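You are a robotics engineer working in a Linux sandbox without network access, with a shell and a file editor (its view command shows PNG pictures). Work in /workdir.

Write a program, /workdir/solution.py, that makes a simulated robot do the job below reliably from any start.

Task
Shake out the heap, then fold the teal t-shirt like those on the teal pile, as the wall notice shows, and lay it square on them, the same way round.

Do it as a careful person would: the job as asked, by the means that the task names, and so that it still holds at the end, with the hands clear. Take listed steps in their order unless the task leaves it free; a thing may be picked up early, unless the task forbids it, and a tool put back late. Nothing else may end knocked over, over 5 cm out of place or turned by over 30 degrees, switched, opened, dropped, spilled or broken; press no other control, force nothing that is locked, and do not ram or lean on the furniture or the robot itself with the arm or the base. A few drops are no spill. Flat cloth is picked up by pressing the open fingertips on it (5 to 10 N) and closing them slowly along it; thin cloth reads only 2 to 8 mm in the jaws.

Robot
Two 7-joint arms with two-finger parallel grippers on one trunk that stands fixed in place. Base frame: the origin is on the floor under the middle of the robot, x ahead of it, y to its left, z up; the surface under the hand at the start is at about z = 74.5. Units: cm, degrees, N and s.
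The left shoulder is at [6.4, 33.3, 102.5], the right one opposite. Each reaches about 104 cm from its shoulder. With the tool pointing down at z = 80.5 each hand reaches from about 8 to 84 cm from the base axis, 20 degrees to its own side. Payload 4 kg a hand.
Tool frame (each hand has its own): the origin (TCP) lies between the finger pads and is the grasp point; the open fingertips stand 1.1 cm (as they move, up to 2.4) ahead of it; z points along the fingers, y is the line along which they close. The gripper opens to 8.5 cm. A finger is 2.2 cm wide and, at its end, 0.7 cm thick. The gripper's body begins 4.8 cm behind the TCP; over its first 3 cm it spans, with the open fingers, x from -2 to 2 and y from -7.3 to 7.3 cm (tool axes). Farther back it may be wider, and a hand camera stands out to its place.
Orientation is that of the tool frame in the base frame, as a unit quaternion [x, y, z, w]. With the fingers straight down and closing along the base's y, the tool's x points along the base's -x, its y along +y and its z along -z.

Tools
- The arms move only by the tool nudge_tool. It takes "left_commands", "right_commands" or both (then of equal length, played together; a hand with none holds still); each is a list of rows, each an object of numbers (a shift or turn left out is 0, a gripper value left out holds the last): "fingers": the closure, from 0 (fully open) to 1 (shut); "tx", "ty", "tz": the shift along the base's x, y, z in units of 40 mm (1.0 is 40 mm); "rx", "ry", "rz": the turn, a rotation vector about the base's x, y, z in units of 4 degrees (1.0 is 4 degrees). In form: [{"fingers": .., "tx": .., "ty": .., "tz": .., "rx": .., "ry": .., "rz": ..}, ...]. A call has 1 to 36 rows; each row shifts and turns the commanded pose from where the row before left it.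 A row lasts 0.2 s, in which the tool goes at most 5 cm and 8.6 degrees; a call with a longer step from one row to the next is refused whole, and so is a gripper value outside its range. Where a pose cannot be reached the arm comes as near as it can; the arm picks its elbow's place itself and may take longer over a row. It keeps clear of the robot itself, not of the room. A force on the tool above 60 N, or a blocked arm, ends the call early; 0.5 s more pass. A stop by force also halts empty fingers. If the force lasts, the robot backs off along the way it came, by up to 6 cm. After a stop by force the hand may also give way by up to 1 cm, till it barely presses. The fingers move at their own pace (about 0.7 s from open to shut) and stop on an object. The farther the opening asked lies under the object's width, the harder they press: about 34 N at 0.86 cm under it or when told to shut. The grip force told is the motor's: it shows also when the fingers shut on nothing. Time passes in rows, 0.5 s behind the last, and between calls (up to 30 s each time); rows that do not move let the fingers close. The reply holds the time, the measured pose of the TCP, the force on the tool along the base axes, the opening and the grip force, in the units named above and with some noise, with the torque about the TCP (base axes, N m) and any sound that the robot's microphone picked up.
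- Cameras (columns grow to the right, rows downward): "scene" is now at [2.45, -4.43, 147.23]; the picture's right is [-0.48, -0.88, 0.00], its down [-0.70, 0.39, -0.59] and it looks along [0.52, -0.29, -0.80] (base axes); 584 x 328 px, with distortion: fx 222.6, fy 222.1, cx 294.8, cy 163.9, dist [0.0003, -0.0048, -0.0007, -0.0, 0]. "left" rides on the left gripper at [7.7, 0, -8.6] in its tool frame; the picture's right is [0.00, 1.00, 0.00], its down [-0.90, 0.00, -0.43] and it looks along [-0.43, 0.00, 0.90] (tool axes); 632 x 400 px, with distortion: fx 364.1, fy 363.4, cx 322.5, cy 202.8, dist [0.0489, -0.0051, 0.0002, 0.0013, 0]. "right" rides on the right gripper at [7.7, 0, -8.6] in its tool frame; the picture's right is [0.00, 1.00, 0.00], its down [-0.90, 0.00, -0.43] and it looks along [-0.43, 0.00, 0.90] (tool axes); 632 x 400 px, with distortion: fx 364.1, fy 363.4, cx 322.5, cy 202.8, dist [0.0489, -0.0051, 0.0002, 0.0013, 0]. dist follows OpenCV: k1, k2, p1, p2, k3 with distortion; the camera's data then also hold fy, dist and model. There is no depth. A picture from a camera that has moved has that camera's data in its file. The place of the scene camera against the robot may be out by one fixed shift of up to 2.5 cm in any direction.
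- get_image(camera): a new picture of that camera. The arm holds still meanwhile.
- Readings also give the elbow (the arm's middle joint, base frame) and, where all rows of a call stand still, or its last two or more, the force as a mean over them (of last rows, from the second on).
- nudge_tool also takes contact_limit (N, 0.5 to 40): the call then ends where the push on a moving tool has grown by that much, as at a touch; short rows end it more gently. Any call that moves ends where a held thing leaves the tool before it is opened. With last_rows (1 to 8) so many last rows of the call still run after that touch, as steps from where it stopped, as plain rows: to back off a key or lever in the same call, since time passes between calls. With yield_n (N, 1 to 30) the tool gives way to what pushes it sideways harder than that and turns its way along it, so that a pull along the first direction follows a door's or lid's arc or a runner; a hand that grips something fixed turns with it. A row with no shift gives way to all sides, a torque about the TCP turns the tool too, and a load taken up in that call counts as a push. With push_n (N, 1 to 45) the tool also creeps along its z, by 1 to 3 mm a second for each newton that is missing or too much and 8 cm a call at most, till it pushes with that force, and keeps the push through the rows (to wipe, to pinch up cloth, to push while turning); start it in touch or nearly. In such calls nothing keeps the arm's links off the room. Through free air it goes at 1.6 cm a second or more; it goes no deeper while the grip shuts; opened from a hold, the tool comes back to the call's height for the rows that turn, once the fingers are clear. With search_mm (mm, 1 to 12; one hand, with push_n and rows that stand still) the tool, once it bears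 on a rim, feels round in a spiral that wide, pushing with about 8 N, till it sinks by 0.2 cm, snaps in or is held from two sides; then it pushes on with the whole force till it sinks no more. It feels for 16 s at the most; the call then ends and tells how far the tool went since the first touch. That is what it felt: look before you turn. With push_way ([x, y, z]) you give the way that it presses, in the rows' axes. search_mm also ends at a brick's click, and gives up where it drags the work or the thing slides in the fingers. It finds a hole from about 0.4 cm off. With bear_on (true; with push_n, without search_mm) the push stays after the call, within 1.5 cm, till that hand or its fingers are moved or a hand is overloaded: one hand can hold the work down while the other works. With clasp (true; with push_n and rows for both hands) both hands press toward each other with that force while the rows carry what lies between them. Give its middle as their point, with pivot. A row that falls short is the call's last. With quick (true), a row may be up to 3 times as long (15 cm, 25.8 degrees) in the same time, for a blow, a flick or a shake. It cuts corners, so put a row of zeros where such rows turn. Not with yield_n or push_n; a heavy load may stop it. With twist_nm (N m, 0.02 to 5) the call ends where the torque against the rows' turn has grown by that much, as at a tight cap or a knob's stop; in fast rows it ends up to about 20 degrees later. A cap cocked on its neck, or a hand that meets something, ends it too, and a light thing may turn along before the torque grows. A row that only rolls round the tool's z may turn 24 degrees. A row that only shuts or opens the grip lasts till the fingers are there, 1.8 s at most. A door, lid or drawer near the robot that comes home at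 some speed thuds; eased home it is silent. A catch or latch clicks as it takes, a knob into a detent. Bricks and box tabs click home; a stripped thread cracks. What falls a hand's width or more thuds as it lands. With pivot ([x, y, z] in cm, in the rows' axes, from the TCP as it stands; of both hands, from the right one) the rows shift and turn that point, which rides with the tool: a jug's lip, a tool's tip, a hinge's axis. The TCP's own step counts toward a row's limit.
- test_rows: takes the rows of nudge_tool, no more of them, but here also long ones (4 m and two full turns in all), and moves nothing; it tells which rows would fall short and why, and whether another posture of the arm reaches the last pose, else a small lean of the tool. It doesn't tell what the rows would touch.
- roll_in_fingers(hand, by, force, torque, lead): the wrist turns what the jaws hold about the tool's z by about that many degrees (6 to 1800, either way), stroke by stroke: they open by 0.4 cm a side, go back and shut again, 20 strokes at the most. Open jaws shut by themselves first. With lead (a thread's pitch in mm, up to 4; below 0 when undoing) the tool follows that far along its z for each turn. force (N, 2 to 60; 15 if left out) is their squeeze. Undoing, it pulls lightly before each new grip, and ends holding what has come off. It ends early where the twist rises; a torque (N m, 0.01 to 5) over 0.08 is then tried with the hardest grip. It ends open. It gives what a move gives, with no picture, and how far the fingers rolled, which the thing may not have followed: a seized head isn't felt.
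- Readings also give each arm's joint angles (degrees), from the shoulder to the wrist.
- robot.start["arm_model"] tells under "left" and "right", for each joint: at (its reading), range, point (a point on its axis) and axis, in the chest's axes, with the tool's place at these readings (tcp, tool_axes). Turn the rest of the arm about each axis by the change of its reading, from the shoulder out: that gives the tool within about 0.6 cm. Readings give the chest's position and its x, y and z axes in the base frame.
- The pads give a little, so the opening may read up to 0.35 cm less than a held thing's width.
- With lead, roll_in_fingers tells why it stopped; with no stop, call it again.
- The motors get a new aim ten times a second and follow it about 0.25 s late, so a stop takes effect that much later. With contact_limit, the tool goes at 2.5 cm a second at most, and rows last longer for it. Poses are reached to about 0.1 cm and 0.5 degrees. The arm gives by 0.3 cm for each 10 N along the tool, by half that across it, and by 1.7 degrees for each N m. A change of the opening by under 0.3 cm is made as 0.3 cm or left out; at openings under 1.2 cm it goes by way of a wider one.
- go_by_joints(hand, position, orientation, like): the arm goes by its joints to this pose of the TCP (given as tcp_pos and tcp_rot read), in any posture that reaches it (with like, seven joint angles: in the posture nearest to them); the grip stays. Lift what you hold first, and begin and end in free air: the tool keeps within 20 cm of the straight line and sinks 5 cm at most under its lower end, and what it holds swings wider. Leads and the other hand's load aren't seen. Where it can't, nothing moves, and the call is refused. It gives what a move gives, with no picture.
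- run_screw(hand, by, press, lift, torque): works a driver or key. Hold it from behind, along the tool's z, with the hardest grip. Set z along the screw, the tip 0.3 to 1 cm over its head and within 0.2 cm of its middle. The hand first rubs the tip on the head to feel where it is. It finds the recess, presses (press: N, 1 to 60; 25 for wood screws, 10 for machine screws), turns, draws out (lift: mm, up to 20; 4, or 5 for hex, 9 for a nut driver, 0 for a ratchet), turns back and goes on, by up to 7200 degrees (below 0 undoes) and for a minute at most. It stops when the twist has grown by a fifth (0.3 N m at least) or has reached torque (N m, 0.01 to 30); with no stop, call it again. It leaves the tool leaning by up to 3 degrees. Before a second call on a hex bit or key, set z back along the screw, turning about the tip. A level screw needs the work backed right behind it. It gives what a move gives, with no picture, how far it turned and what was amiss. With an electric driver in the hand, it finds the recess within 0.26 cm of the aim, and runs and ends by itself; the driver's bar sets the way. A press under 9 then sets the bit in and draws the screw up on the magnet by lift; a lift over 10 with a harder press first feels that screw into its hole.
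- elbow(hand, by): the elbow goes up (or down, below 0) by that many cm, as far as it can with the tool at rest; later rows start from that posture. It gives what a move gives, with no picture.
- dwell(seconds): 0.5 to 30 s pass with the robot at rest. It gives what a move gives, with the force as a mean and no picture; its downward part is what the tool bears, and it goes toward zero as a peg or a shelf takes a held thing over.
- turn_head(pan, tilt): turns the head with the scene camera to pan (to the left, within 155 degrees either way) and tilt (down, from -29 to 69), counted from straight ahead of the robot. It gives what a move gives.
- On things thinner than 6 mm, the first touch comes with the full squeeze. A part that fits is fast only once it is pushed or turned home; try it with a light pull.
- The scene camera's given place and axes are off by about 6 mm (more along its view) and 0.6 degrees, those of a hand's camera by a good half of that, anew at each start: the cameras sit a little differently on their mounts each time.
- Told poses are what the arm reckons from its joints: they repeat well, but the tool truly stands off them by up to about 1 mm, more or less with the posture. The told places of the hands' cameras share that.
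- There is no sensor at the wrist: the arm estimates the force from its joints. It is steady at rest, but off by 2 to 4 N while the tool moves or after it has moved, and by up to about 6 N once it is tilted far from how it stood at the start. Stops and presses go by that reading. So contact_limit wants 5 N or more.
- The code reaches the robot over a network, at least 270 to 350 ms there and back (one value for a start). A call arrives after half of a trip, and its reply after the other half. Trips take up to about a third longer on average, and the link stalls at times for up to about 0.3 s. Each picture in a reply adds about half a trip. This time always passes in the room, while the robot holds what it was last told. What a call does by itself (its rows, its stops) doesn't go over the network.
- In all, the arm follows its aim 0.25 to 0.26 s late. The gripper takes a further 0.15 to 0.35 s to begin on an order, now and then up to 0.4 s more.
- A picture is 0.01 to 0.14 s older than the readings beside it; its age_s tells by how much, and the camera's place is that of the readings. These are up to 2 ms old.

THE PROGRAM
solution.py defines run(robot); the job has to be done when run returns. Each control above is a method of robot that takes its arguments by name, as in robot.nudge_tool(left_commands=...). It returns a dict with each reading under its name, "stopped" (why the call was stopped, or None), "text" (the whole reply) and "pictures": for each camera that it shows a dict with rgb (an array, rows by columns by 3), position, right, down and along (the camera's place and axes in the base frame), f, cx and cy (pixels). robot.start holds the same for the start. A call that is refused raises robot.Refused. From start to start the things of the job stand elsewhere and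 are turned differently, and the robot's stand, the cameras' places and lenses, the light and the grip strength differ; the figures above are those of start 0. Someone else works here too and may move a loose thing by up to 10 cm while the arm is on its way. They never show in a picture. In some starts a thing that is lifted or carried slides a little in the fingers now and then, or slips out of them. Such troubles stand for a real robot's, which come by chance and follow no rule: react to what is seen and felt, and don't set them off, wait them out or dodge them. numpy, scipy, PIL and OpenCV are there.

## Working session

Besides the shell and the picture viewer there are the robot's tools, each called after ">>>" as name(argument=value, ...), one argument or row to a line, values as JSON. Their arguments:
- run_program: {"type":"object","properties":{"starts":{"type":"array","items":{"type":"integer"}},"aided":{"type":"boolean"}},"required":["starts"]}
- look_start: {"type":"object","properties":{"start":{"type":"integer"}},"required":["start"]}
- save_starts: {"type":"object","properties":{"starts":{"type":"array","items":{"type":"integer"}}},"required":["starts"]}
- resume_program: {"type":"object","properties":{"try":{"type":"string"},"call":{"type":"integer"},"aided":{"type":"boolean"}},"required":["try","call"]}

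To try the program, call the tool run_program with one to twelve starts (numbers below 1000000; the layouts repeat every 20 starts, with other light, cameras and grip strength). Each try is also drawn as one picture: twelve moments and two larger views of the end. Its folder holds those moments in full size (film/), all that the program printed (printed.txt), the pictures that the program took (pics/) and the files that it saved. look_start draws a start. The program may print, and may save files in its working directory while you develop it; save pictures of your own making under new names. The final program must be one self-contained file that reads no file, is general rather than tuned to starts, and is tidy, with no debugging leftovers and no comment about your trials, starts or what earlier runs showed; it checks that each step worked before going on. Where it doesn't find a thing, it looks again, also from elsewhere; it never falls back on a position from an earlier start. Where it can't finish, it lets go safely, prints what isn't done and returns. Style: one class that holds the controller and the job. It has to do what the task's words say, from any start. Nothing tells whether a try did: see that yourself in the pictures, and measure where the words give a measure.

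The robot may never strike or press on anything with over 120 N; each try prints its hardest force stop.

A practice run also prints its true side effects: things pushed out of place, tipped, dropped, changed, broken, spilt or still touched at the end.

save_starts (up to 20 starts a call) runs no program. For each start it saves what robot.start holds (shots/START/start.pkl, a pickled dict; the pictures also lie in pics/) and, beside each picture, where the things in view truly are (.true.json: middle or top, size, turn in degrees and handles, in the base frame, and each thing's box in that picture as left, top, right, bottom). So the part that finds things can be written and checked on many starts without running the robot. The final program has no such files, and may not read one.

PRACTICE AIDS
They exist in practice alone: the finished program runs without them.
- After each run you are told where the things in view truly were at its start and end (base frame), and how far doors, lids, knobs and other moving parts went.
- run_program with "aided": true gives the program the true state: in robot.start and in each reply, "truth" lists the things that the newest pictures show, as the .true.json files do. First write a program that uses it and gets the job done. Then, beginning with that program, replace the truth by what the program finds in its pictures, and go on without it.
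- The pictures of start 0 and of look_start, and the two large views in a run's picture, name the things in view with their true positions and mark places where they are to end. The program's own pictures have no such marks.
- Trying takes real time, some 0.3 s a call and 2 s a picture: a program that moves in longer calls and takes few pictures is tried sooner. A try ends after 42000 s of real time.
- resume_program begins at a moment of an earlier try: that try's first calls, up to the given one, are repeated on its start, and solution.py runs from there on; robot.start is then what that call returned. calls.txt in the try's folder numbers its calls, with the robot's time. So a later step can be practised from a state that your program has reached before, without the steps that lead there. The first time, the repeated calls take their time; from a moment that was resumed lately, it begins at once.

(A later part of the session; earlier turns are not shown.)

```bash
cd /workdir; for d in runs/027_start*; do echo "#### $d"; grep -E "wrong|== |   ! " $d/log.txt | cut -c1-200; done
```

```text
#### runs/027_start10
== clear_pile
== return_pile
== hang_and_shake
== spread_by_the_ends
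== lay_by_a_side
   ! stopped in row 6 (right hand): the held thing left the tool; the commanded pose is now the measured one
== lay_face_down
== fold_right_side
== let_go
== let_go
A step went wrong (fold right side: the left side is not folded in).
== clear_pile
== return_pile
== hang_and_shake
   ! stopped in row 6 (right hand): the held thing left the tool; the commanded pose is now the measured one
== spread_by_the_ends
== lay_by_a_side
== lay_face_down
== let_go
A step went wrong (lay face down: the shirt's side does not lie open).
== clear_pile
== return_pile
== hang_and_shake
== spread_by_the_ends
== lay_by_a_side
   ! stopped in row 6 (right hand): the held thing left the tool; the commanded pose is now the measured one
#### runs/027_start11
== clear_pile
== return_pile
== hang_and_shake
== spread_by_the_ends
== lay_by_a_side
== lay_face_down
   ! left hand out of reach, approached as far as the arm can: row 4 (row 4: the arm would meet the other arm; short by 2.1 cm and 2.0 degrees)
== fold_right_side
== fold_hem
== slide_package
== fetch_pile
== turn_over
== check_stack
   ! left hand out of reach, approached as far as the arm can: row 8 (row 8: the arm would meet the other arm; short by 1.0 cm and 0.0 degrees)
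   ! left hand out of reach, approached as far as the arm can: row 1 (row 1: the arm would meet the other arm; short by 3.9 cm and 0.0 degrees)
== let_go
   ! left hand out of reach, approached as far as the arm can: row 6 (row 6: the arm would meet the other arm; short by 2.6 cm and 1.0 degrees)
== let_go
   ! left hand out of reach, approached as far as the arm can: row 6 (row 6: the arm would meet the other arm; short by 2.5 cm and 1.0 degrees)
A step went wrong (check stack: a place is out of reach).
== clear_pile
   ! the left upper arm leant on something, up to 37 N
   ! stopped in row 15 (left hand): the arm was blocked (upper arm on something outside); the commanded pose is now the measured one
== let_go
== let_go
A step went wrong (clear pile: a move was stopped: stopped in row 15 (left hand): the arm was blocked (upper arm on something outside); the commanded pose is now the measured one).
== clear_pile
   ! stopped in row 6 (right hand): the held thing left the tool; the commanded pose is now the measured one
== let_go
   ! the left upper arm leant on something, up to 55 N
   ! hardest press of base, trunk or arm so far: 54 N
   ! the left upper arm leant on something, up to 53 N
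   ! hardest press of base, trunk or arm so far: 54 N
== return_pile
   ! the left upper arm leant on something, up to 52 N
   ! hardest press of base, trunk or arm so far: 54 N
   ! hardest press of base, trunk or arm so far: 54 N
   ! hardest press of base, trunk or arm so far: 54 N
   ! hardest press of base, trunk or arm so far: 54 N
   ! hardest press of base, trunk or arm so far: 54 N
== hang_and_shake
   ! hardest press of base, trunk or arm so far: 54 N
   ! hardest press of base, trunk or arm so far: 54 N
   ! hardest press of base, trunk or arm so far: 54 N
   ! hardest press of base, trunk or arm so far: 54 N
   ! hardest press of base, trunk or arm so far: 54 N
   ! hardest press of base, trunk or arm so far: 54 N
   ! hardest press of base, trunk or arm so far: 54 N
== spread_by_the_ends
== let_go
== let_go
A step went wrong (spread by the ends: the shirt was not held by an end).
== clear_pile
== return_pile
   ! hardest press of base, trunk or arm so far: 54 N
== hang_and_shake
   ! hardest press of base, trunk or arm so far: 54 N
   ! hardest press of base, trunk or arm so far: 54 N
   ! hardest press of base, trunk or arm so far: 54 N
#### runs/027_start12
== clear_pile
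== return_pile
== hang_and_shake
== spread_by_the_ends
== lay_by_a_side
== lay_face_down
== fold_right_side
== let_go
== let_go
A step went wrong (fold right side: the left side is not folded in).
== clear_pile
== return_pile
== hang_and_shake
== spread_by_the_ends
== lay_by_a_side
== lay_face_down
== let_go
== let_go
A step went wrong (lay face down: the shirt's side does not lie straight).
== clear_pile
== return_pile
== hang_and_shake
== spread_by_the_ends
== lay_by_a_side
== lay_face_down
#### runs/027_start13
== clear_pile
== return_pile
== hang_and_shake
== spread_by_the_ends
== lay_by_a_side
   ! stopped in row 6 (right hand): the held thing left the tool; the commanded pose is now the measured one
== lay_face_down
== let_go
== let_go
A step went wrong (lay face down: the shirt's side does not lie straight).
== clear_pile
== return_pile
== hang_and_shake
   ! stopped in row 6 (right hand): the held thing left the tool; the commanded pose is now the measured one
== spread_by_the_ends
== lay_by_a_side
   ! stopped in row 6 (right hand): the held thing left the tool; the commanded pose is now the measured one
== lay_face_down
== let_go
== let_go
A step went wrong (lay face down: the shirt's side does not lie open).
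== clear_pile
== return_pile
== hang_and_shake
   ! stopped in row 6 (right hand): the held thing left the tool; the commanded pose is now the measured one
== spread_by_the_ends
== lay_by_a_side
== lay_face_down
   ! the left upper arm leant on something, up to 8 N
== fold_right_side
#### runs/027_start14
== clear_pile
== return_pile
== hang_and_shake
== spread_by_the_ends
== lay_by_a_side
== lay_face_down
== fold_right_side
== fold_hem
== slide_package
== fetch_pile
== turn_over
== check_stack
   ! left hand out of reach, approached as far as the arm can: row 6 (row 6: the arm would meet the other arm; short by 1.3 cm and 3.0 degrees)
   ! left hand out of reach, approached as far as the arm can: row 1 (row 1: the arm would meet the other arm; short by 2.9 cm and 7.0 degrees)
== let_go
   ! left hand out of reach, approached as far as the arm can: row 6 (row 6: the arm would meet the other arm; short by 3.7 cm and 1.0 degrees)
== let_go
   ! left hand out of reach, approached as far as the arm can: row 6 (row 6: the arm would meet the other arm; short by 3.5 cm and 1.0 degrees)
A step went wrong (check stack: a place is out of reach).
== clear_pile
   ! the left upper arm leant on something, up to 31 N
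   ! stopped in row 14 (left hand): the arm was blocked (upper arm on something outside); the commanded pose is now the measured one
== let_go
== let_go
A step went wrong (clear pile: a move was stopped: stopped in row 14 (left hand): the arm was blocked (upper arm on something outside); the commanded pose is now the measured one).
== clear_pile
   ! the left upper arm leant on something, up to 23 N
   ! stopped in row 6 (right hand): the held thing left the tool; the commanded pose is now the measured one
   ! stopped in row 6 (right hand): the held thing left the tool; the commanded pose is now the measured one
== let_go
   ! the left upper arm leant on something, up to 22 N
   ! the left upper arm leant on something, up to 19 N
== return_pile
   ! the left upper arm leant on something, up to 20 N
   ! the left upper arm leant on something, up to 16 N
   ! the left upper arm leant on something, up to 17 N
   ! the left upper arm leant on something, up to 13 N
== hang_and_shake
   ! the left upper arm leant on something, up to 16 N
   ! the left upper arm leant on something, up to 16 N
   ! the left upper arm leant on something, up to 14 N
   ! the left upper arm leant on something, up to 14 N
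   ! the left upper arm leant on something, up to 15 N
   ! the left upper arm leant on something, up to 16 N
   ! the left upper arm leant on something, up to 17 N
== spread_by_the_ends
#### runs/027_start15
== clear_pile
== return_pile
== hang_and_shake
== spread_by_the_ends
== lay_by_a_side
== lay_face_down
== fold_right_side
== let_go
== let_go
A step went wrong (fold right side: the left side is not folded in).
== clear_pile
== return_pile
== hang_and_shake
== spread_by_the_ends
== lay_by_a_side
== lay_face_down
== let_go
== let_go
A step went wrong (lay face down: the shirt's side does not lie straight).
== clear_pile
== return_pile
== hang_and_shake
== spread_by_the_ends
== lay_by_a_side
== lay_face_down
#### runs/027_start4
== clear_pile
== return_pile
== hang_and_shake
== spread_by_the_ends
== lay_by_a_side
== lay_face_down
== let_go
== let_go
A step went wrong (lay face down: the shirt's side does not lie straight).
== clear_pile
== return_pile
== hang_and_shake
   ! stopped in row 6 (right hand): the held thing left the tool; the commanded pose is now the measured one
== spread_by_the_ends
== lay_by_a_side
== lay_face_down
== fold_right_side
== fold_hem
== slide_package
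== fetch_pile
== turn_over
== check_stack
== return_pile
#### runs/027_start5
== clear_pile
== return_pile
== hang_and_shake
== spread_by_the_ends
== lay_by_a_side
== lay_face_down
== fold_right_side
== fold_hem
== slide_package
== fetch_pile
== turn_over
== check_stack
== return_pile
== let_go
== let_go
== return_pile
== let_go
== let_go
#### runs/027_start6
== clear_pile
== return_pile
== hang_and_shake
== spread_by_the_ends
== lay_by_a_side
   ! stopped in row 6 (right hand): the held thing left the tool; the commanded pose is now the measured one
== lay_face_down
== fold_right_side
== let_go
== let_go
A step went wrong (fold right side: the left side is not folded in).
== clear_pile
== return_pile
== hang_and_shake
   ! stopped in row 6 (right hand): the held thing left the tool; the commanded pose is now the measured one
   ! stopped in row 6 (right hand): the held thing left the tool; the commanded pose is now the measured one
== spread_by_the_ends
== lay_by_a_side
== lay_face_down
== let_go
A step went wrong (lay face down: the shirt's side does not lie open).
== clear_pile
== return_pile
== hang_and_shake
== spread_by_the_ends
== lay_by_a_side
   ! stopped in row 6 (right hand): the held thing left the tool; the commanded pose is now the measured one
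#### runs/027_start7
== clear_pile
== return_pile
== hang_and_shake
== spread_by_the_ends
== lay_by_a_side
== lay_face_down
== fold_right_side
== fold_hem
== let_go
== let_go
A step went wrong (fold hem: the sides are not folded in).
== clear_pile
== return_pile
== hang_and_shake
   ! stopped in row 6 (right hand): the held thing left the tool; the commanded pose is now the measured one
== spread_by_the_ends
== lay_by_a_side
== lay_face_down
== let_go
== let_go
A step went wrong (lay face down: the shirt's side does not lie open).
== clear_pile
== return_pile
== hang_and_shake
== spread_by_the_ends
== lay_by_a_side
== lay_face_down
#### runs/027_start8
== clear_pile
== return_pile
== hang_and_shake
== spread_by_the_ends
== lay_by_a_side
== lay_face_down
== let_go
A step went wrong (lay face down: the shirt's side does not lie straight).
== clear_pile
== return_pile
== hang_and_shake
== spread_by_the_ends
== lay_by_a_side
== lay_face_down
== let_go
== let_go
A step went wrong (lay face down: the shirt's side does not lie straight).
== clear_pile
== return_pile
== hang_and_shake
== spread_by_the_ends
== lay_by_a_side
   ! stopped in row 6 (right hand): the held thing left the tool; the commanded pose is now the measured one
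== lay_face_down
   ! the left upper arm leant on something, up to 88 N
   ! hardest press of base, trunk or arm so far: 86 N
   ! stopped in row 30 (left hand): the arm was blocked (upper arm on something outside); the commanded pose is now the measured one
== let_go
== let_go
A step went wrong (lay face down: a move was stopped: stopped in row 30 (left hand): the arm was blocked (upper arm on something outside); the commanded pose is now the measured one).
== clear_pile
== return_pile
   ! hardest press of base, trunk or arm so far: 86 N
== hang_and_shake
   ! hardest press of base, trunk or arm so far: 86 N
   ! hardest press of base, trunk or arm so far: 86 N
   ! hardest press of base, trunk or arm so far: 86 N
   ! hardest press of base, trunk or arm so far: 86 N
   ! hardest press of base, trunk or arm so far: 86 N
   ! hardest press of base, trunk or arm so far: 86 N
   ! hardest press of base, trunk or arm so far: 86 N
   ! hardest press of base, trunk or arm so far: 86 N
   ! hardest press of base, trunk or arm so far: 86 N
== spread_by_the_ends
#### runs/027_start9
== clear_pile
== return_pile
== hang_and_shake
== spread_by_the_ends
== lay_by_a_side
== lay_face_down
== fold_right_side
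   ! stopped in row 5 (right hand): the held thing left the tool; the commanded pose is now the measured one
== fold_hem
== slide_package
== fetch_pile
== turn_over
   ! stopped in row 6 (right hand): the held thing left the tool; the commanded pose is now the measured one
== check_stack
== return_pile
== let_go
== let_go
== return_pile
```

```bash
cd /workdir/dev; wc -l src/*.py; cat src/a_base.py
```

```text
  309 src/a_base.py
  149 src/b_ctl.py
   51 src/c_grip.py
   68 src/d1_open.py
   94 src/d2_fold.py
   49 src/e_pile.py
   64 src/f_stack.py
   77 src/g_job.py
    4 src/z_run.py
  865 total
"""Shake out the teal t-shirt, fold it as the wall notice shows and lay it on the pile.

Places are given in the table's frame: u runs to the right along the table, v away from the
robot and z up from its top, in cm. A *frame* is (u, v, turn) of a thing lying on the table.
A *pose* of a hand is (u, v, z) of its shut fingertips, their lean from straight down toward
u and v, and the heading of the hand's camera, in degrees.

Only the right hand reaches the pile, and it takes two hands to lay the folded shirt down flat.
So the pile is slid to where both reach, and slid back with the shirt on it.
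"""
import re
from types import SimpleNamespace

import cv2
import numpy as np
from scipy import ndimage
from scipy.spatial.transform import Rotation

L, R = "left", "right"
AXES = np.array([[-1, -1, 0], [1, -1, 0], [0, 0, 2 ** .5]]) / 2 ** .5   # u, v, z in the base frame
ORIGIN = np.array([0, 0, 74.5])
NEAR_EDGE, BACK_EDGE = 48.6, 120.5
SHOULDER = {L: AXES @ ([6.4, 33.3, 102.5] - ORIGIN), R: AXES @ ([6.4, -33.3, 102.5] - ORIGIN)}
UPPER_ARM, FOREARM, HAND, FINGERTIP = 42.08, 31.44, 33.35, 2.4
ELBOW_ROLL = -18                        # the third joint's angle in the posture that the arms keep
OPEN, EMPTY = 8.5, 0.15                 # openings: widest, and less than any cloth reads

PARKED = np.array([-34, 38, 16, 1, 15, 85])      # the left hand's pose when it is not needed

# One half of the flat shirt, from the middle of its hem, and the size of a folded one.
HEM, PIT, CUFF, TIP = (22.4, 0), (22.6, 40), (26.2, 37.3), (35.4, 48)
SLEEVE_TOP, SHOULDER_END, NECK = (28.6, 55), (20.5, 60.6), (7.8, 67)
WIDTH, LENGTH, PILE_TOP = 28.6, 36.0, 3.9
SLEEVE_GRIP, GRIP_SPAN = np.array([28, 52.5]), 50     # a grip on the sleeve, and how far it is from the hem's corner

LAID = np.array([-11.5, 53, 0])         # the frame in which the shirt is laid out for folding
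PACKAGE = np.array([-22.5, 72.5, 9])    # the frame from which the folded shirt is turned over
ATTEMPTS = 4

# The map that pictures are drawn onto.
PIXELS = 4.0
MAP_U, MAP_V = np.meshgrid(np.arange(-66, 104, 1 / PIXELS), np.arange(36, 121, 1 / PIXELS))
MAP_CORNER = np.array([MAP_U[0, 0], MAP_V[0, 0]])


def unit(azimuth):
    angle = np.radians(azimuth)
    return np.stack([np.cos(angle), np.sin(angle)], -1)


def bearing(way):
    return np.degrees(np.arctan2(way[..., 1], way[..., 0]))


def place(frame, points):
    """Where points given in a frame (or in each of many frames) lie on the table."""
    frame, points = np.asarray(frame, float), np.asarray(points, float)
    if frame.ndim > 1 and points.ndim > 1:
        frame = frame[:, None]
    turn = frame[..., 2]
    return frame[..., :2] + points[..., :1] * unit(turn) + points[..., 1:] * unit(turn + 90)


def within(frame, points):
    """Points on the table, as seen from a frame."""
    return place([0, 0, -frame[2]], np.asarray(points) - frame[:2])


def outline(corners, side=1, step=1.0):
    """Evenly spaced points and their outward normals along an anticlockwise polyline."""
    corners = np.array(corners, float)
    run = np.r_[0, np.cumsum(np.linalg.norm(np.diff(corners, axis=0), axis=1))]
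    marks = np.arange(step / 2, run[-1], step)
    points = np.stack([np.interp(marks, run, corners[:, k]) for k in (0, 1)], 1)
    normals = unit(bearing(np.gradient(points, axis=0)) - 90)
    return np.stack([points, normals]) * [side, 1]


# ---------------------------------------------------------------- poses of the hands

def pose(at, height, azimuth=90.0, tilt=0.0, heading=None):
    """Fingertips over `at`, leaning by `tilt` toward `azimuth`."""
    return np.r_[at[:2], height, tilt * unit(azimuth), azimuth if heading is None else heading]


def shifted(p, way=(0, 0), up=0.0):
    return p + np.r_[way, up, 0, 0, 0]


def attitude(p):
    """The tool's axes (as columns) in the table's frame."""
    p = np.asarray(p)
    lean = Rotation.from_rotvec(np.radians(np.stack([p[..., 4], -p[..., 3], 0 * p[..., 3]], -1)))
    down = Rotation.from_euler("xz", np.stack([0 * p[..., 5] + 180, p[..., 5]], -1), degrees=True)
    return (lean * down).as_matrix()


def pose_from(tips, axes, near):
    """The pose of these tool axes, with its heading unwound to lie near `near`."""
    lean = np.degrees(np.arccos(np.clip(-axes[2, 2], -1, 1))) * unit(bearing(axes[:, 2]))
    heading = -bearing((attitude(np.r_[tips, lean, 0]).T @ axes)[:, 0])
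    return np.r_[tips, lean, (heading - near + 180) % 360 - 180 + near]


def pointing(lean):
    tilt = np.radians(np.linalg.norm(lean, axis=-1, keepdims=True))
    return np.concatenate([np.sin(tilt) * unit(bearing(lean)), -np.cos(tilt)], -1)


def strain(hand, tips, way):
    """How far the elbow and the wrist go beyond their easy range with the fingers along `way`."""
    wrist = np.asarray(tips) - HAND * way - SHOULDER[hand]
    out = np.hypot(wrist[..., 0], wrist[..., 1])
    span = np.hypot(out, wrist[..., 2])
    elbow = np.arccos(np.clip((span ** 2 - UPPER_ARM ** 2 - FOREARM ** 2) / (2 * UPPER_ARM * FOREARM), -1, 1))
    slope = np.arctan2(out, wrist[..., 2]) + elbow \
        - np.arctan2(FOREARM * np.sin(elbow), UPPER_ARM + FOREARM * np.cos(elbow))
    outward = (way[..., :2] * wrist[..., :2]).sum(-1) / out
    bend = np.degrees(np.arccos(np.clip(np.sin(slope) * outward + np.cos(slope) * way[..., 2], -1, 1)))
    bend *= np.sign(np.cos(slope) * outward - np.sin(slope) * way[..., 2])
    excess = [20 * (span - 71.2), 6 * (np.degrees(elbow) - 141), 3 * (10 - bend), 3 * (bend - 105), 3 * (12 - out)]
    return np.maximum(excess, 0).sum(0)


def eased(hand, p):
    """The pose, leaning more or less where the arm needs it."""
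    way = p[3:5] + 8 * unit(bearing(p[:2] - SHOULDER[hand][:2]))
    more = np.arange(-60, 100, .5)
    leans = p[3:5] + more[:, None] * unit(bearing(way))
    return np.r_[p[:3], leans[np.argmin(np.abs(more) + strain(hand, p[:3], pointing(leans)))], p[5]]


def fingertip_retreat(gap):
    """How far open fingertips stand behind shut ones."""
    return 1.3 * (gap / OPEN) ** 2.6


def stance(hand, at, closing, gap, height=0.0, scoop=0.0, pitch=0.0, heading=None, firm=False):
    """A reachable pose whose lower fingertip rests at `height`, the jaws' middle over `at`.

    The jaws close along azimuth `closing` (if `firm`, exactly; else the tips are kept level
    instead). They lean by `scoop` that way, and by about `pitch` toward the camera's heading.
    """
    wanted = bearing(at - SHOULDER[hand][:2]) if heading is None else heading
    square = closing + 90 + 180 * np.round((wanted - closing - 90) / 180)
    swing, bank = ([0.], np.arange(-10, 11, 2.)) if firm else (np.arange(-60, 61, 2.), [0.])
    swing, bank, nod = (g.ravel() for g in np.meshgrid(swing, bank, np.arange(-30, 66, 1.)))
    sideways = (bank + scoop) * np.sign(unit(closing) @ unit(square + 90))
    axes = Rotation.from_euler("yxz", np.c_[nod, 180 + sideways, square + swing], degrees=True).as_matrix()
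    cost = np.abs(swing) + 1.5 * np.abs(bank) + .7 * np.abs(nod - pitch)
    axes = axes[np.argmin(cost + strain(hand, np.r_[at, height + 1], axes[:, :, 2]))]
    tips = np.r_[at, height] + fingertip_retreat(gap) * axes[:, 2]
    tips[:2] += .8 * np.clip(4 * axes[2, 0], -1, 1) * axes[:2, 0]
    tips[2] += 1.1 * abs(axes[2, 0]) + (gap / 2 + .7) * abs(axes[2, 1])
    return pose_from(tips, axes, square)


def arc(start, end, rise):
    """Waypoints that carry a held edge over from one pose to another."""
    shape = (.1, .4), (.4, 1), (.6, 1), (.88, .5), (1, 0)
    return [shifted(start + (end - start) * share, up=rise * part) for share, part in shape]


# ---------------------------------------------------------------- pictures

def project(picture, points):
    """Pixel places of points given in the table's frame."""
    camera = np.array([picture[k] for k in ("right", "down", "along")], float)
    seen = (points @ AXES + ORIGIN - np.array(picture["position"], float)) @ camera.T
    x, y = (seen[..., k] / np.maximum(seen[..., 2], 1e-3) for k in (0, 1))
    k1, k2, p1, p2, k3 = picture["dist"]
    r2 = np.minimum(x * x + y * y, 4)
    radial = 1 + k1 * r2 + k2 * r2 ** 2 + k3 * r2 ** 3
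    return (picture["f"] * (x * radial + 2 * p1 * x * y + p2 * (r2 + 2 * x * x)) + picture["cx"],
            picture["fy"] * (y * radial + p1 * (r2 + 2 * y * y) + 2 * p2 * x * y) + picture["cy"])


def unhidden(picture, gap):
    """The pixels of a hand's camera that its own fingers leave free."""
    free = np.ones(picture["rgb"].shape[:2], np.float32)
    tip = FINGERTIP + .1 - fingertip_retreat(gap)
    profile = (-.15, tip), (1.2, tip), (-.15, -3), (2.2, -1.5), (4.5, -5)
    for side in (-1, 1):
        finger = np.array([[x, side * (gap / 2 + y), z] for x in (-1.3, 1.3) for y, z in profile])
        seen = (finger - [7.7, 0, -8.6]) @ np.array([[0, 1, 0], [-.9, 0, -.43], [-.43, 0, .9]]).T
        pixels = seen[:, :2] / seen[:, 2:] * picture["f"] + [picture["cx"], picture["cy"]]
        cv2.fillConvexPoly(free, cv2.convexHull(pixels.astype(np.int32)), 0)
    free[:3] = 0
    return cv2.erode(free, np.ones((9, 9)))


def top_view(picture, gap, height):
    """A hand's picture on the map, for things at this height: what is seen, and what is teal."""
    cols, rows = (a.astype(np.float32) for a in project(picture, np.dstack([MAP_U, MAP_V, 0 * MAP_U + height])))
    rgb = cv2.remap(cv2.GaussianBlur(picture["rgb"].astype(np.float32), (0, 0), .7), cols, rows, cv2.INTER_LINEAR)
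    seen = cv2.remap(unhidden(picture, gap), cols, rows, cv2.INTER_LINEAR) > .99
    hue = np.log((rgb[..., 1] + rgb[..., 2]) / 2 + 6) - np.log(rgb[..., 0] + 6)
    on_table = seen & (MAP_V > NEAR_EDGE + 1.5)
    table_hue = min(np.percentile(hue[on_table], 20), .2) if on_table.any() else 0
    teal = ndimage.binary_opening(seen & (hue > table_hue + .2))
    foot = AXES @ (picture["position"] - ORIGIN)
    slant = np.where(seen, np.hypot(MAP_U - foot[0], MAP_V - foot[1]) / foot[2], np.inf)
    return SimpleNamespace(rgb=rgb, seen=seen, teal=teal, slant=slant)


def merged(views):
    """One map from several, each place taken from the view that looks down on it most steeply."""
    best = np.argmin([view.slant for view in views], axis=0)
    rows, cols = np.indices(best.shape)
    return SimpleNamespace(**{name: np.array([vars(view)[name] for view in views])[best, rows, cols]
                              for name in vars(views[0])})


def patch(view, near, least=40):
    """The patch of cloth nearest to a place, with its rim and the distance from that; or None."""
    away, nearest = ndimage.distance_transform_edt(~view.seen, return_indices=True)
    labels, _ = ndimage.label(ndimage.binary_fill_holes(view.teal[tuple(nearest)] & (away < 6 * PIXELS)))
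    large = np.bincount(labels[view.seen], minlength=labels.max() + 1) > least * PIXELS ** 2
    large[0] = False
    if not large.any():
        return None
    mask = labels == labels.flat[np.argmin(np.where(large[labels], np.hypot(MAP_U - near[0], MAP_V - near[1]), 1e9))]
    outside = ndimage.distance_transform_edt(~mask) - ndimage.distance_transform_edt(mask) + mask - .5
    outside = ndimage.gaussian_filter(outside / PIXELS, 1)
    rim = max(cv2.findContours(mask.astype(np.uint8), cv2.RETR_EXTERNAL, cv2.CHAIN_APPROX_NONE)[0], key=len)
    rim = outline(rim[::-1, 0] / PIXELS + MAP_CORNER, step=.5)[0]
    return SimpleNamespace(
        mask=mask, seen=view.seen.astype(np.float32), outside=outside, slope=np.gradient(outside, 1 / PIXELS)[::-1],
        rim=rim, points=np.c_[MAP_U[mask], MAP_V[mask]], area=mask.sum() / PIXELS ** 2,
        printed=(mask & view.seen & ~view.teal).sum() / PIXELS ** 2)


def sample(field, points):
    cells = (np.asarray(points) - MAP_CORNER) * PIXELS
    return ndimage.map_coordinates(field, [cells[..., 1], cells[..., 0]], order=1, mode="nearest")


def fit(cloth, shape, guesses, tolerance=.8):
    """The frame in which an outline best follows the patch's rim, and the share of it that does."""
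    frames = np.atleast_2d(np.array(guesses, float))
    for scale in (4, 3, 2, 2, 1.5, 1, 1, tolerance, tolerance, tolerance, None):
        points = place(frames, shape[0])
        miss, seen = sample(cloth.outside, points), sample(cloth.seen, points) > .9
        slope = np.stack([sample(s, points) for s in cloth.slope], -1)
        alike = seen & ((slope * place(frames * [0, 0, 1], shape[1])).sum(-1) > .3)
        if scale:
            arm = points - frames[:, None, :2]
            rate = np.dstack([slope, np.radians(slope[..., 1] * arm[..., 0] - slope[..., 0] * arm[..., 1])])
            weight = alike / (1 + (miss / scale) ** 2) ** 2
            normal = np.einsum("gp,gpi,gpj->gij", weight, rate, rate) + np.diag([.2, .2, .02])
            frames = frames - np.linalg.solve(normal, np.einsum("gp,gpi,gp->gi", weight, rate, miss)[..., None])[..., 0]
    share = (alike * np.exp(-(miss / tolerance) ** 2 / 2)).sum(1) / np.maximum(seen.sum(1), .7 * seen.shape[1])
    return frames[np.argmax(share)], share.max()


def edge_along(cloth, start, azimuth, reach):
    """Where a line from inside the patch leaves it, if that is in view; else None."""
    line = start + np.arange(0, reach, .05)[:, None] * unit(azimuth)
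    beyond = np.nonzero(sample(cloth.outside, line) > 0)[0]
    if len(beyond) and beyond[0] and sample(cloth.seen, line[beyond[:1]])[0] > .9:
        return line[beyond[0]]
    return None


def protrusion(cloth, near=None):
    """The end of the lobe that sticks out most from a heap (near a place), and where it points."""
    depth = -cloth.outside
    radius = min(7, depth.max() - 1)
    beyond = ndimage.distance_transform_edt(depth < radius) / PIXELS
    rim = cloth.rim[(sample(cloth.seen, cloth.rim) > .9) & (cloth.rim[:, 1] > NEAR_EDGE + 2)]
    off = 0 if near is None else np.maximum(np.linalg.norm(rim - near, axis=1) - 8, 0)
    tip = rim[np.argmax(sample(beyond, rim) - off)]
    return tip, outward(cloth, tip)


def outward(cloth, tip):
    """The azimuth in which the patch points at a place on its rim."""
    return bearing(tip - cloth.points[np.linalg.norm(cloth.points - tip, axis=1) < 8].mean(0))


def around(frame, shift, turn):
    """Guesses near a frame, turned about the middle of the shirt's body."""
    middle = np.array([0, 35])
    return [np.r_[place(frame, middle) + [du, dv] - place([0, 0, frame[2] + dt], middle), frame[2] + dt]
            for du in (-shift, 0, shift) for dv in (-shift, 0, shift) for dt in (-turn, 0, turn)]


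def sleeve(side):
    return outline([CUFF, TIP, SLEEVE_TOP, SHOULDER_END, NECK], side)


def flank(side):
    return outline([(10, 0), HEM, (PIT[0], PIT[1] - 5)], side)


def half_width(along):
    """Where the sides are folded: a little narrower at the hem, which then hides under the chest."""
    return WIDTH / 2 + .022 * (along - 46)


def box(cloth):
    """The frame and the size of the upright rectangle that a folded shirt fills."""
    def spans(turn, share):
        return np.percentile(place([0, 0, -turn], cloth.rim), [share, 100 - share], axis=0)
    turn = min(np.arange(-40, 40, .5), key=lambda t: np.prod(np.diff(spans(t, 4), axis=0)))
    low, high = np.c_[spans(turn, 9)[:, 0], spans(turn, 1.5)[:, 1]]
    return np.r_[place([0, 0, turn], (low + high) / 2), turn], high - low
```

```bash
cd /workdir/dev; cat src/b_ctl.py src/c_grip.py
```

```text
class ShirtFolder:
    """Drives the two arms and does the job. A step that goes wrong raises RuntimeError."""

    def __init__(self, robot):
        self.robot = robot
        self.reading = robot.start
        self.poses = {}                 # where each hand will be once the queued rows have run
        self.rows = []                  # per row: hand -> (pose, opening or None)
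        self.pile = None                # the pile's frame when last seen
        self.home = None                # the pile's own frame, while it stands elsewhere
        self.package = None             # the folded shirt's frame and size
        self.end = None                 # a place near which an end of the shirt was left
        self.stacked = False            # whether the shirt may lie on the pile
        for hand in (L, R):
            self.resync(hand)

    # ------------------------------------------------------------ moving

    def measured(self, hand):
        """The place of the hand's TCP and its axes, in the base frame."""
        return np.array(self.reading[hand + "_tcp_pos"]), Rotation.from_quat(self.reading[hand + "_tcp_rot"]).as_matrix()

    def resync(self, hand):
        tcp, axes = self.measured(hand)
        tips = AXES @ (tcp + FINGERTIP * axes[:, 2] - ORIGIN)
        self.poses[hand] = pose_from(tips, AXES @ axes, self.poses[hand][5] if hand in self.poses else 90)

    def gap(self, hand):
        return self.reading[hand + "_finger_gap"]

    def holds(self, hand):
        return EMPTY < self.gap(hand) < 1.4

    def go(self, paths, step=4.8, turn=8.0, gaps=None):
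        """Queue a joint move of the hands through their waypoints (or to a single pose)."""
        paths = {hand: list(np.atleast_2d(path)) for hand, path in paths.items()}
        count = max(map(len, paths.values()))
        fine, effort = {}, 1e-9
        for hand, path in paths.items():
            path = [self.poses[hand]] * (count + 1 - len(path)) + path
            between = [eased(hand, p) for a, b in zip(path, path[1:]) for p in np.linspace(a, b, 17)[1:]]
            fine[hand] = np.array(path[:1] + between)
            axes = attitude(fine[hand])
            shifts = np.linalg.norm(np.diff(fine[hand][:, :3] - FINGERTIP * axes[:, :, 2], axis=0), axis=1)
            turns = np.degrees(Rotation.from_matrix(axes[1:] @ axes[:-1].transpose(0, 2, 1)).magnitude())
            effort = np.maximum(effort, np.maximum(shifts / step, turns / turn))
            self.poses[hand] = fine[hand][-1]
        run = np.r_[0, np.cumsum(effort)]
        for mark in np.linspace(0, run[-1], int(np.ceil(run[-1])) + 1)[1:]:
            self.rows.append({hand: (np.array([np.interp(mark, run, column) for column in fine[hand].T]),
                                     (gaps or {}).get(hand)) for hand in paths})

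    def creep(self, gaps, count, way=(0, 0), up=.05):
        """Queue rows that barely move, while the fingers go to these openings."""
        for _ in range(count):
            for hand in gaps:
                self.poses[hand] = shifted(self.poses[hand], way, up)
            self.rows.append({hand: (self.poses[hand], gap) for hand, gap in gaps.items()})

    def commands(self, hand, rows, longest):
        tcp, axes = self.measured(hand)
        commands = []
        for row in rows:
            p, gap = row.get(hand, (None, None))
            shift = turn = np.zeros(3)
            if p is not None:
                aim = AXES.T @ attitude(p)
                shift = p[:3] @ AXES + ORIGIN - FINGERTIP * aim[:, 2] - tcp
                turn = Rotation.from_matrix(aim @ axes.T).as_rotvec(degrees=True)
                shift = shift * min(1, 4.98 * longest / (np.linalg.norm(shift) + 1e-9))
                turn = turn * min(1, 8.55 * longest / (np.linalg.norm(turn) + 1e-9))
                tcp, axes = tcp + shift, Rotation.from_rotvec(turn, degrees=True).as_matrix() @ axes
            commands.append(dict(zip(("tx", "ty", "tz", "rx", "ry", "rz"), (np.r_[shift, turn] / 4).tolist())))
            if gap is not None:
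                commands[-1]["fingers"] = float(1 - gap / OPEN)
        return commands

    def play(self, closing=(), **options):
        """Run the queued rows, and check that the hands got there and kept what they held."""
        rows, self.rows = self.rows, []
        while rows:
            part = rows[:int(np.ceil(len(rows) / np.ceil(len(rows) / 36)))]
            hands = [hand for hand in (L, R) if any(hand in row for row in part)]
            self.reading = self.robot.nudge_tool(
                **{hand + "_commands": self.commands(hand, part, 3 if options.get("quick") else 1) for hand in hands},
                **options)
            stop, text = self.reading["stopped"], self.reading["text"]
            row = re.search(r"(?:stopped in|arm can:) row (\d+)", text)
            short = re.search(r"short by ([\d.]+) cm", text)
            trouble = None
            if any(self.gap(hand) < EMPTY for hand in (L, R) if hand not in closing):
                trouble = "the cloth slipped out of the fingers"
            elif "out of reach" in text:
                trouble = None if row and short and float(short.group(1)) < 2.5 else "a place is out of reach"
            elif stop and "contact_limit" not in options and not (row and "left the tool" in text):
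                trouble = f"a move was stopped: {stop}"
            if trouble or "contact_limit" in options:
                for hand in (L, R):
                    self.resync(hand)
                if trouble:
                    raise RuntimeError(trouble)
                return
            rows = rows[max(1, int(row.group(1)) - (not short)) if row else len(part):]

    # ------------------------------------------------------------ looking

    def view(self, hand, height=.4):
        return top_view(self.robot.get_image(camera=hand)["pictures"][hand], self.gap(hand), height)

    def look(self, spots, height=.4, park=True):
        """Bring the right hand over these places, open, and return what its camera sees."""
        views = []
        for spot in np.atleast_2d(spots) - [0, 6]:
            here = self.poses[R]
            azimuth = np.clip(bearing(spot - SHOULDER[R][:2]) + 5, 62, 95)
            paths = {R: [shifted(here, up=max(0, 14 - here[2])), pose(spot, 51, azimuth, 22, 90)]}
            if park and not np.allclose(self.poses[L], PARKED, atol=2):
                paths[L] = self.aside()
            self.go(paths, gaps={R: OPEN})
            self.play()
            views.append(self.view(R, height))
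        for hand in (L, R) if park else (R,):
            self.straighten(hand)
        return merged(views)

    def straighten(self, hand):
        """Bring the elbow high and a little outward, out of the other arm's way."""
        like = np.array(self.reading[hand + "_joint angles"], float)
        if abs(like[2] - ELBOW_ROLL) < 20:
            return
        tips, bend = self.poses[hand], np.radians(like[3])
        wrist = (tips[:3] - HAND * pointing(tips[3:5]) - SHOULDER[hand]) @ AXES
        pitch = np.arctan2(np.hypot(*wrist[:2]), wrist[2]) - np.arctan2(np.sin(bend), UPPER_ARM / FOREARM + np.cos(bend))
        swing = np.degrees(np.arctan2(FOREARM * np.sin(bend) * np.sin(np.radians(ELBOW_ROLL)), np.hypot(*wrist[:2])))
        like[[0, 1, 2, 4]] = bearing(wrist) * (1 if hand == R else -1) + swing, np.degrees(pitch), ELBOW_ROLL, -ELBOW_ROLL
        try:
            self.reading = self.robot.go_by_joints(hand=hand, position=list(self.reading[hand + "_tcp_pos"]),
                                                   orientation=list(self.reading[hand + "_tcp_rot"]), like=like.tolist())
        except self.robot.Refused:
            self.reading = self.robot.elbow(hand=hand, by=20)

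    def shirt_in(self, view, near):
        """The patch of cloth nearest to a place, leaving out the pile."""
        across, along = within(self.pile, np.dstack([MAP_U, MAP_V])).transpose(2, 0, 1)
        view.seen &= (across < -WIDTH / 2 - 2) | (across > WIDTH / 2 + 6) | (np.abs(along) > LENGTH / 2 + 4)
        cloth = patch(view, near)
        if cloth is None:
            raise RuntimeError("the shirt is not in view")
        return cloth

    # ------------------------------------------------------------ gripping

    def bear(self, hands, force):
        """Lower or raise fingertips that touch until they press with about this force."""
        for _ in range(5):
            lack = {hand: force - self.reading[hand + "_ft_force"][2] for hand in hands}
            moves = {hand: shifted(self.poses[hand], up=-np.clip(n / 18, -1, .4))
                     for hand, n in lack.items() if abs(n) > 5}
            if not moves:
                return
            self.go(moves)
            self.play()

    def pinch(self, grips, force=8.0, rise=2.0, sweep=(0, 0)):
        """Press the open fingertips on the cloth and close them; try wider if they come up empty.

        `grips` holds the arguments of each hand's stance.
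        """
        for wider in (0, 1.5, 3):
            opening = {hand: grip["gap"] + wider for hand, grip in grips.items()}
            spots = {hand: stance(hand, **{**grip, "gap": opening[hand]}) for hand, grip in grips.items()}
            if wider:
                self.creep(opening, 4)
            else:
                self.go({hand: shifted(p, up=8) for hand, p in spots.items()}, gaps=opening)
            self.go({hand: shifted(p, up=2) for hand, p in spots.items()})
            self.go({hand: shifted(p, up=-force / 25) for hand, p in spots.items()}, step=1.5)
            self.play()
            self.bear(spots, force)
            if np.any(sweep):
                self.go({hand: shifted(self.poses[hand], sweep) for hand in spots}, step=1)
            self.creep(dict.fromkeys(spots, 0), 5, (.03, .03), .02)
            self.go({hand: shifted(self.poses[hand], up=rise + force / 25) for hand in spots})
            self.play(closing=spots)
            grips = {hand: grip for hand, grip in grips.items() if not self.holds(hand)}
            if not grips:
                return
        raise RuntimeError("the fingers did not get hold of the cloth")

    def release(self, hands, azimuth, stroke=0.0, gap=3.5):
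        """Queue: open a little, stroke the held edge out toward `azimuth`, and rise."""
        self.creep(dict.fromkeys(hands, gap), 4, .15 * unit(azimuth), .02)
        if stroke:
            self.go({hand: shifted(self.poses[hand], stroke * unit(azimuth)) for hand in hands}, step=2)
        self.go({hand: shifted(self.poses[hand], up=6) for hand in hands})

    def aside(self):
        """The left hand's way to its place off the table."""
        here = self.poses[L]
        return [np.r_[(here[:2] + PARKED[:2]) / 2, max(here[2], 15), (here[3:] + PARKED[3:]) / 2], PARKED]
```

```bash
cd /workdir/dev; cat src/d1_open.py src/d2_fold.py
```

```text
    # ------------------------------------------------------------ shaking out

    def find_heap(self):
        """The shirt's patch, seen from right above, wherever it lies on the table."""
        for near in np.array([(-10, 75), (-35, 75), (20, 75), (-10, 102)], float):
            try:
                middle = self.shirt_in(self.look(near, 1.0), near).points.mean(0)
            except RuntimeError:
                continue
            return self.shirt_in(self.look(np.clip(middle, (-30, 62), (30, 95)), 1.0), middle)
        raise RuntimeError("the shirt is not on the table")

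    def hang_and_shake(self):
        """Lift the heap by an end that sticks out, shake it, and lay it down full length."""
        tip, azimuth = protrusion(self.find_heap(), self.end)
        self.end = None
        self.pinch({R: dict(at=tip - 2.8 * unit(azimuth), closing=azimuth + 90, gap=6, height=.2)})
        top = pose((-36, 68), 80, 135, 80)
        self.go({R: [shifted(self.poses[R], up=22), top]})
        self.play()
        for _ in range(3):
            self.go({R: shifted(top, (4, 0), -7)}, step=14, turn=24)
            self.creep({R: 0}, 1)
            self.go({R: top}, step=14, turn=24)
            self.creep({R: 0}, 1)
        self.play(quick=True)
        self.go({R: [pose((-2, 65), 46, 110, 40), pose((31, 64), 11, 80, 0)]})
        self.go({L: pose((-31, 52), 30, 90, 30)}, gaps={L: OPEN})
        self.play()

    def spread_by_the_ends(self):
        """Take the other end too, and lay the shirt down hanging between the hands."""
        cloth = self.shirt_in(self.view(L, 1.0), (-25, 64))
        tail = self.end = cloth.rim[np.argmin(cloth.rim[:, 0])]
        if np.linalg.norm(tail - self.poses[R][:2]) < 52:
            raise RuntimeError("the shirt was not held by an end")
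        azimuth = outward(cloth, tail)
        self.pinch({L: dict(at=tail - 3 * unit(azimuth), closing=azimuth + 90, gap=6.5, height=.2)})
        span = np.linalg.norm(self.poses[R][:2] - self.poses[L][:2]) + 4
        right = np.sqrt(span ** 2 - 12 ** 2) - 34
        self.go({L: [pose((-32, 68), 22, 92, 50), pose((-34, 77), 51.5, 95, 88), pose((-34, 77), 43, 95, 80),
                     pose((-34, 54), 12, 95, 30), pose((-34, 49), 4, 95, 20)],
                 R: [pose((right - 2, 78), 25, 90, 30), pose((right, 89), 53.5, 112, 70), pose((right, 89), 45, 108, 60),
                     pose((right, 63), 13, 80, 5), pose((right, 58), 5, 70, 0)]})
        self.release([R], -90, gap=5)

    def lay_by_a_side(self):
        """Take the sleeve that now lies free, and lay the shirt down to the right, collar away."""
        corner, tip = self.poses[L][:2], self.poses[R][:2]
        turn = bearing(tip - corner) - bearing(np.add(TIP, HEM)) - 12
        guess = np.r_[corner - place([0, 0, turn], [2.5 - HEM[0], 3]), turn]
        cloth = self.shirt_in(self.look((-2, 78), park=False), (0, 70))
        frame, share = fit(cloth, sleeve(-1), around(guess, 5, 12))
        if share < .55:
            raise RuntimeError("no sleeve lies free")
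        self.end = None
        self.pinch({R: dict(at=place(frame, [-26.4, 53.8]), closing=frame[2] + 15, gap=5.5, pitch=10)})
        self.lay_to_the_right()

    def lay_to_the_right(self):
        """Hang the shirt from the side that the hands hold, and lay it down with that side on the right."""
        self.go({L: [pose((-35, 50), 22, 90, 35), pose((-42, 56.5), 57, 95, 55)],
                 R: [pose((-14, 94.5), 26, 90, 50), pose((-32, 104.5), 62, 115, 80)]})
        self.creep({L: 0, R: 0}, 2)
        self.go({L: [pose((7, 54), 10, 70, 30), pose((14, 53.5), 4, 65, 30)],
                 R: [pose((22, 101), 11, 85, 25), pose((30, 100.5), 4, 80, 20)]})
        self.release((L, R), 0, gap=4.5)

    # ------------------------------------------------------------ folding

    def find_side(self, side, guess):
        """The shirt's patch, and the frames that its flank and its sleeve on one side lie in."""
        spots = place(guess, [[14 * side, 8], [16 * side, 48]])
        cloth = self.shirt_in(self.look(np.maximum(spots, (-20, 60))), place(guess, [0, 35]))
        body, body_share = fit(cloth, flank(side), around(guess, 5, 8))
        arm, arm_share = fit(cloth, sleeve(side), around(body, 3, 8))
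        if min(body_share, arm_share) < .6:
            raise RuntimeError("the shirt's side does not lie open")
        return cloth, body, arm

    def hem_corner(self, cloth, body, side):
        """The grip across the flank, just above the hem."""
        edge = edge_along(cloth, place(body, [17 * side, 3]), body[2] + 90 - 90 * side, 9)
        if edge is None:
            raise RuntimeError("the hem's corner is not in view")
        return dict(at=edge + place([0, 0, body[2]], [-1.1 * side, -.5]), closing=body[2], gap=4.5, pitch=10)

    def sleeve_grip(self, arm, side):
        """The grip on the upper edge of a sleeve that lies in this frame."""
        return dict(at=place(arm, SLEEVE_GRIP * [side, 1]), closing=arm[2] - 10 * side, gap=5.5, pitch=10)

    def lay_face_down(self):
        """Lift the shirt by its left side, lay it out smooth, and fold that side in."""
        for _ in range(2):
            cloth, body, arm = self.find_side(-1, np.array([-3, 52, -8]))
            grips = {L: self.hem_corner(cloth, body, -1), R: self.sleeve_grip(arm, -1)}
            if abs(np.linalg.norm(grips[R]["at"] - grips[L]["at"]) - GRIP_SPAN) > 4:
                raise RuntimeError("the shirt's side does not lie straight")
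            self.pinch(grips)
            if cloth.printed < 20:
                break
            self.lay_to_the_right()
        else:
            raise RuntimeError("the shirt does not lie face down")
        u, v = LAID[:2]
        left = [pose((u + 2, v + 3), 25, 80, 30), pose((u + 16, v + 3), 52, 72, 50), pose((u + 28, v + 3), 60, 66, 55),
                pose((u + 27, v + 3.5), 46, 68, 45), pose((u - 9, v + 3), 9, 85, 20), pose((u - 21.5, v + 3), 3.5, 90, 20)]
        right = [pose((u - 1, 0), 30, 100, 45), pose((u + 19, 0), 60, 92, 65), pose((u + 45, 0), 68, 85, 70),
                 pose((u + 29, 0), 53, 88, 55), pose((u - 11, 0), 13, 100, 45), pose((u - 24.5, 0), 5.5, 112, 50)]
        for near, far in zip(left, right):
            far[1] = near[1] + np.sqrt(GRIP_SPAN ** 2 - (far[0] - near[0]) ** 2 - (far[2] - near[2]) ** 2)
        self.go({L: left, R: right})
        self.play()
        ends = {L: pose((u - 6, v + 3), SIDE_Z[0], 90, 15), R: pose((u - 7, v + 52.7), SIDE_Z[1], 98, 40)}
        self.go({L: arc(self.poses[L], ends[L], 3), R: arc(self.poses[R], ends[R], 5)}, step=3.5)
        self.release((L, R), 0, stroke=SIDE_STROKE, gap=SIDE_OPEN)

    def fold_right_side(self):
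        """Fold the other side in, so that the shirt is as wide as those on the pile."""
        cloth, body, arm = self.find_side(1, LAID)
        grips = {L: self.hem_corner(cloth, body, 1), R: self.sleeve_grip(arm, 1)}
        if TIP_BITE:
            ends = cloth.rim[np.linalg.norm(cloth.rim - place(arm, TIP), axis=1) < 6]
            tip = ends[np.argmax(ends @ unit(body[2]))]
            grips[R] = dict(at=tip - TIP_BITE * unit(body[2]), closing=body[2], gap=4.5, pitch=10)
        ends = {}
        for hand, frame, height, short in ((L, body, SIDE_Z[0], .5), (R, arm, SIDE_Z[1] + .4 * bool(TIP_BITE), 2 if TIP_BITE else 3.5)):
            across, along = within(frame, grips[hand]["at"])
            folds = [edge_along(cloth, place(frame, [0, along + y]), frame[2] + 180, 25) for y in (0, 3, 6, 9)]
            folds = [-within(frame, edge)[0] for edge in folds if edge is not None]
            if not folds or abs(np.median(folds) - half_width(along)) > 4:
                raise RuntimeError("the left side is not folded in")
            line = half_width(along) + .6 * (half_width(along + 4.5) - np.median(folds))
            ends[hand] = np.r_[place(frame, [2 * line + short - across, along]), height]
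        self.pinch(grips, rise=1.5)
        self.go({hand: arc(self.poses[hand], np.r_[ends[hand], self.poses[hand][3:]], rise)
                 for hand, rise in ((L, 3), (R, 8 if TIP_BITE else 5))}, step=3.5)
        self.release((L, R), body[2] + 180, stroke=SIDE_STROKE, gap=SIDE_OPEN)

    def fold_hem(self):
        """Draw the shirt nearer by its hem, and lay the hem up to the shoulders."""
        cloth = self.shirt_in(self.look(place(LAID, [[0, 48], [0, 10]]), .8), place(LAID, [0, 33]))
        frame, size = box(cloth)
        if abs(size[0] - WIDTH) > 4 or abs(size[1] - NECK[1]) > 5:
            raise RuntimeError("the sides are not folded in")
        turn, grips = frame[2], {}
        for hand, side in ((L, -1), (R, 1)):
            fold = edge_along(cloth, place(frame, [0, 3 - size[1] / 2]), turn + 90 - 90 * side, 20)
            edge = None if fold is None else edge_along(cloth, place([*fold, turn], [-2 * side, 3]), turn - 90, 10)
            if edge is None:
                raise RuntimeError("the hem is not in view")
            grips[hand] = dict(at=edge + .6 * unit(turn + 90), closing=turn + 90, gap=4, scoop=6, firm=True, heading=180)
        self.pinch(grips)
        paths, up = {}, unit(turn + 90) / unit(turn + 90)[1]
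        for hand, side in ((L, -1), (R, 1)):
            at = grips[hand]["at"] + .3 * side * unit(turn)
            paths[hand] = [pose(at + (v - at[1]) * up + aside * unit(turn), height, heading=self.poses[hand][5])
                           for v, height, aside in ((43, 9, 0), (29.5, 23, 0), (46, 25, 0), (61, 16, .5), (HEM_END, HEM_HEIGHT, .8))]
        paths[R][-1][4] = -20
        self.go(paths, step=4)
        self.release((L, R), turn + 90, stroke=HEM_STROKE, gap=HEM_OPEN)
```

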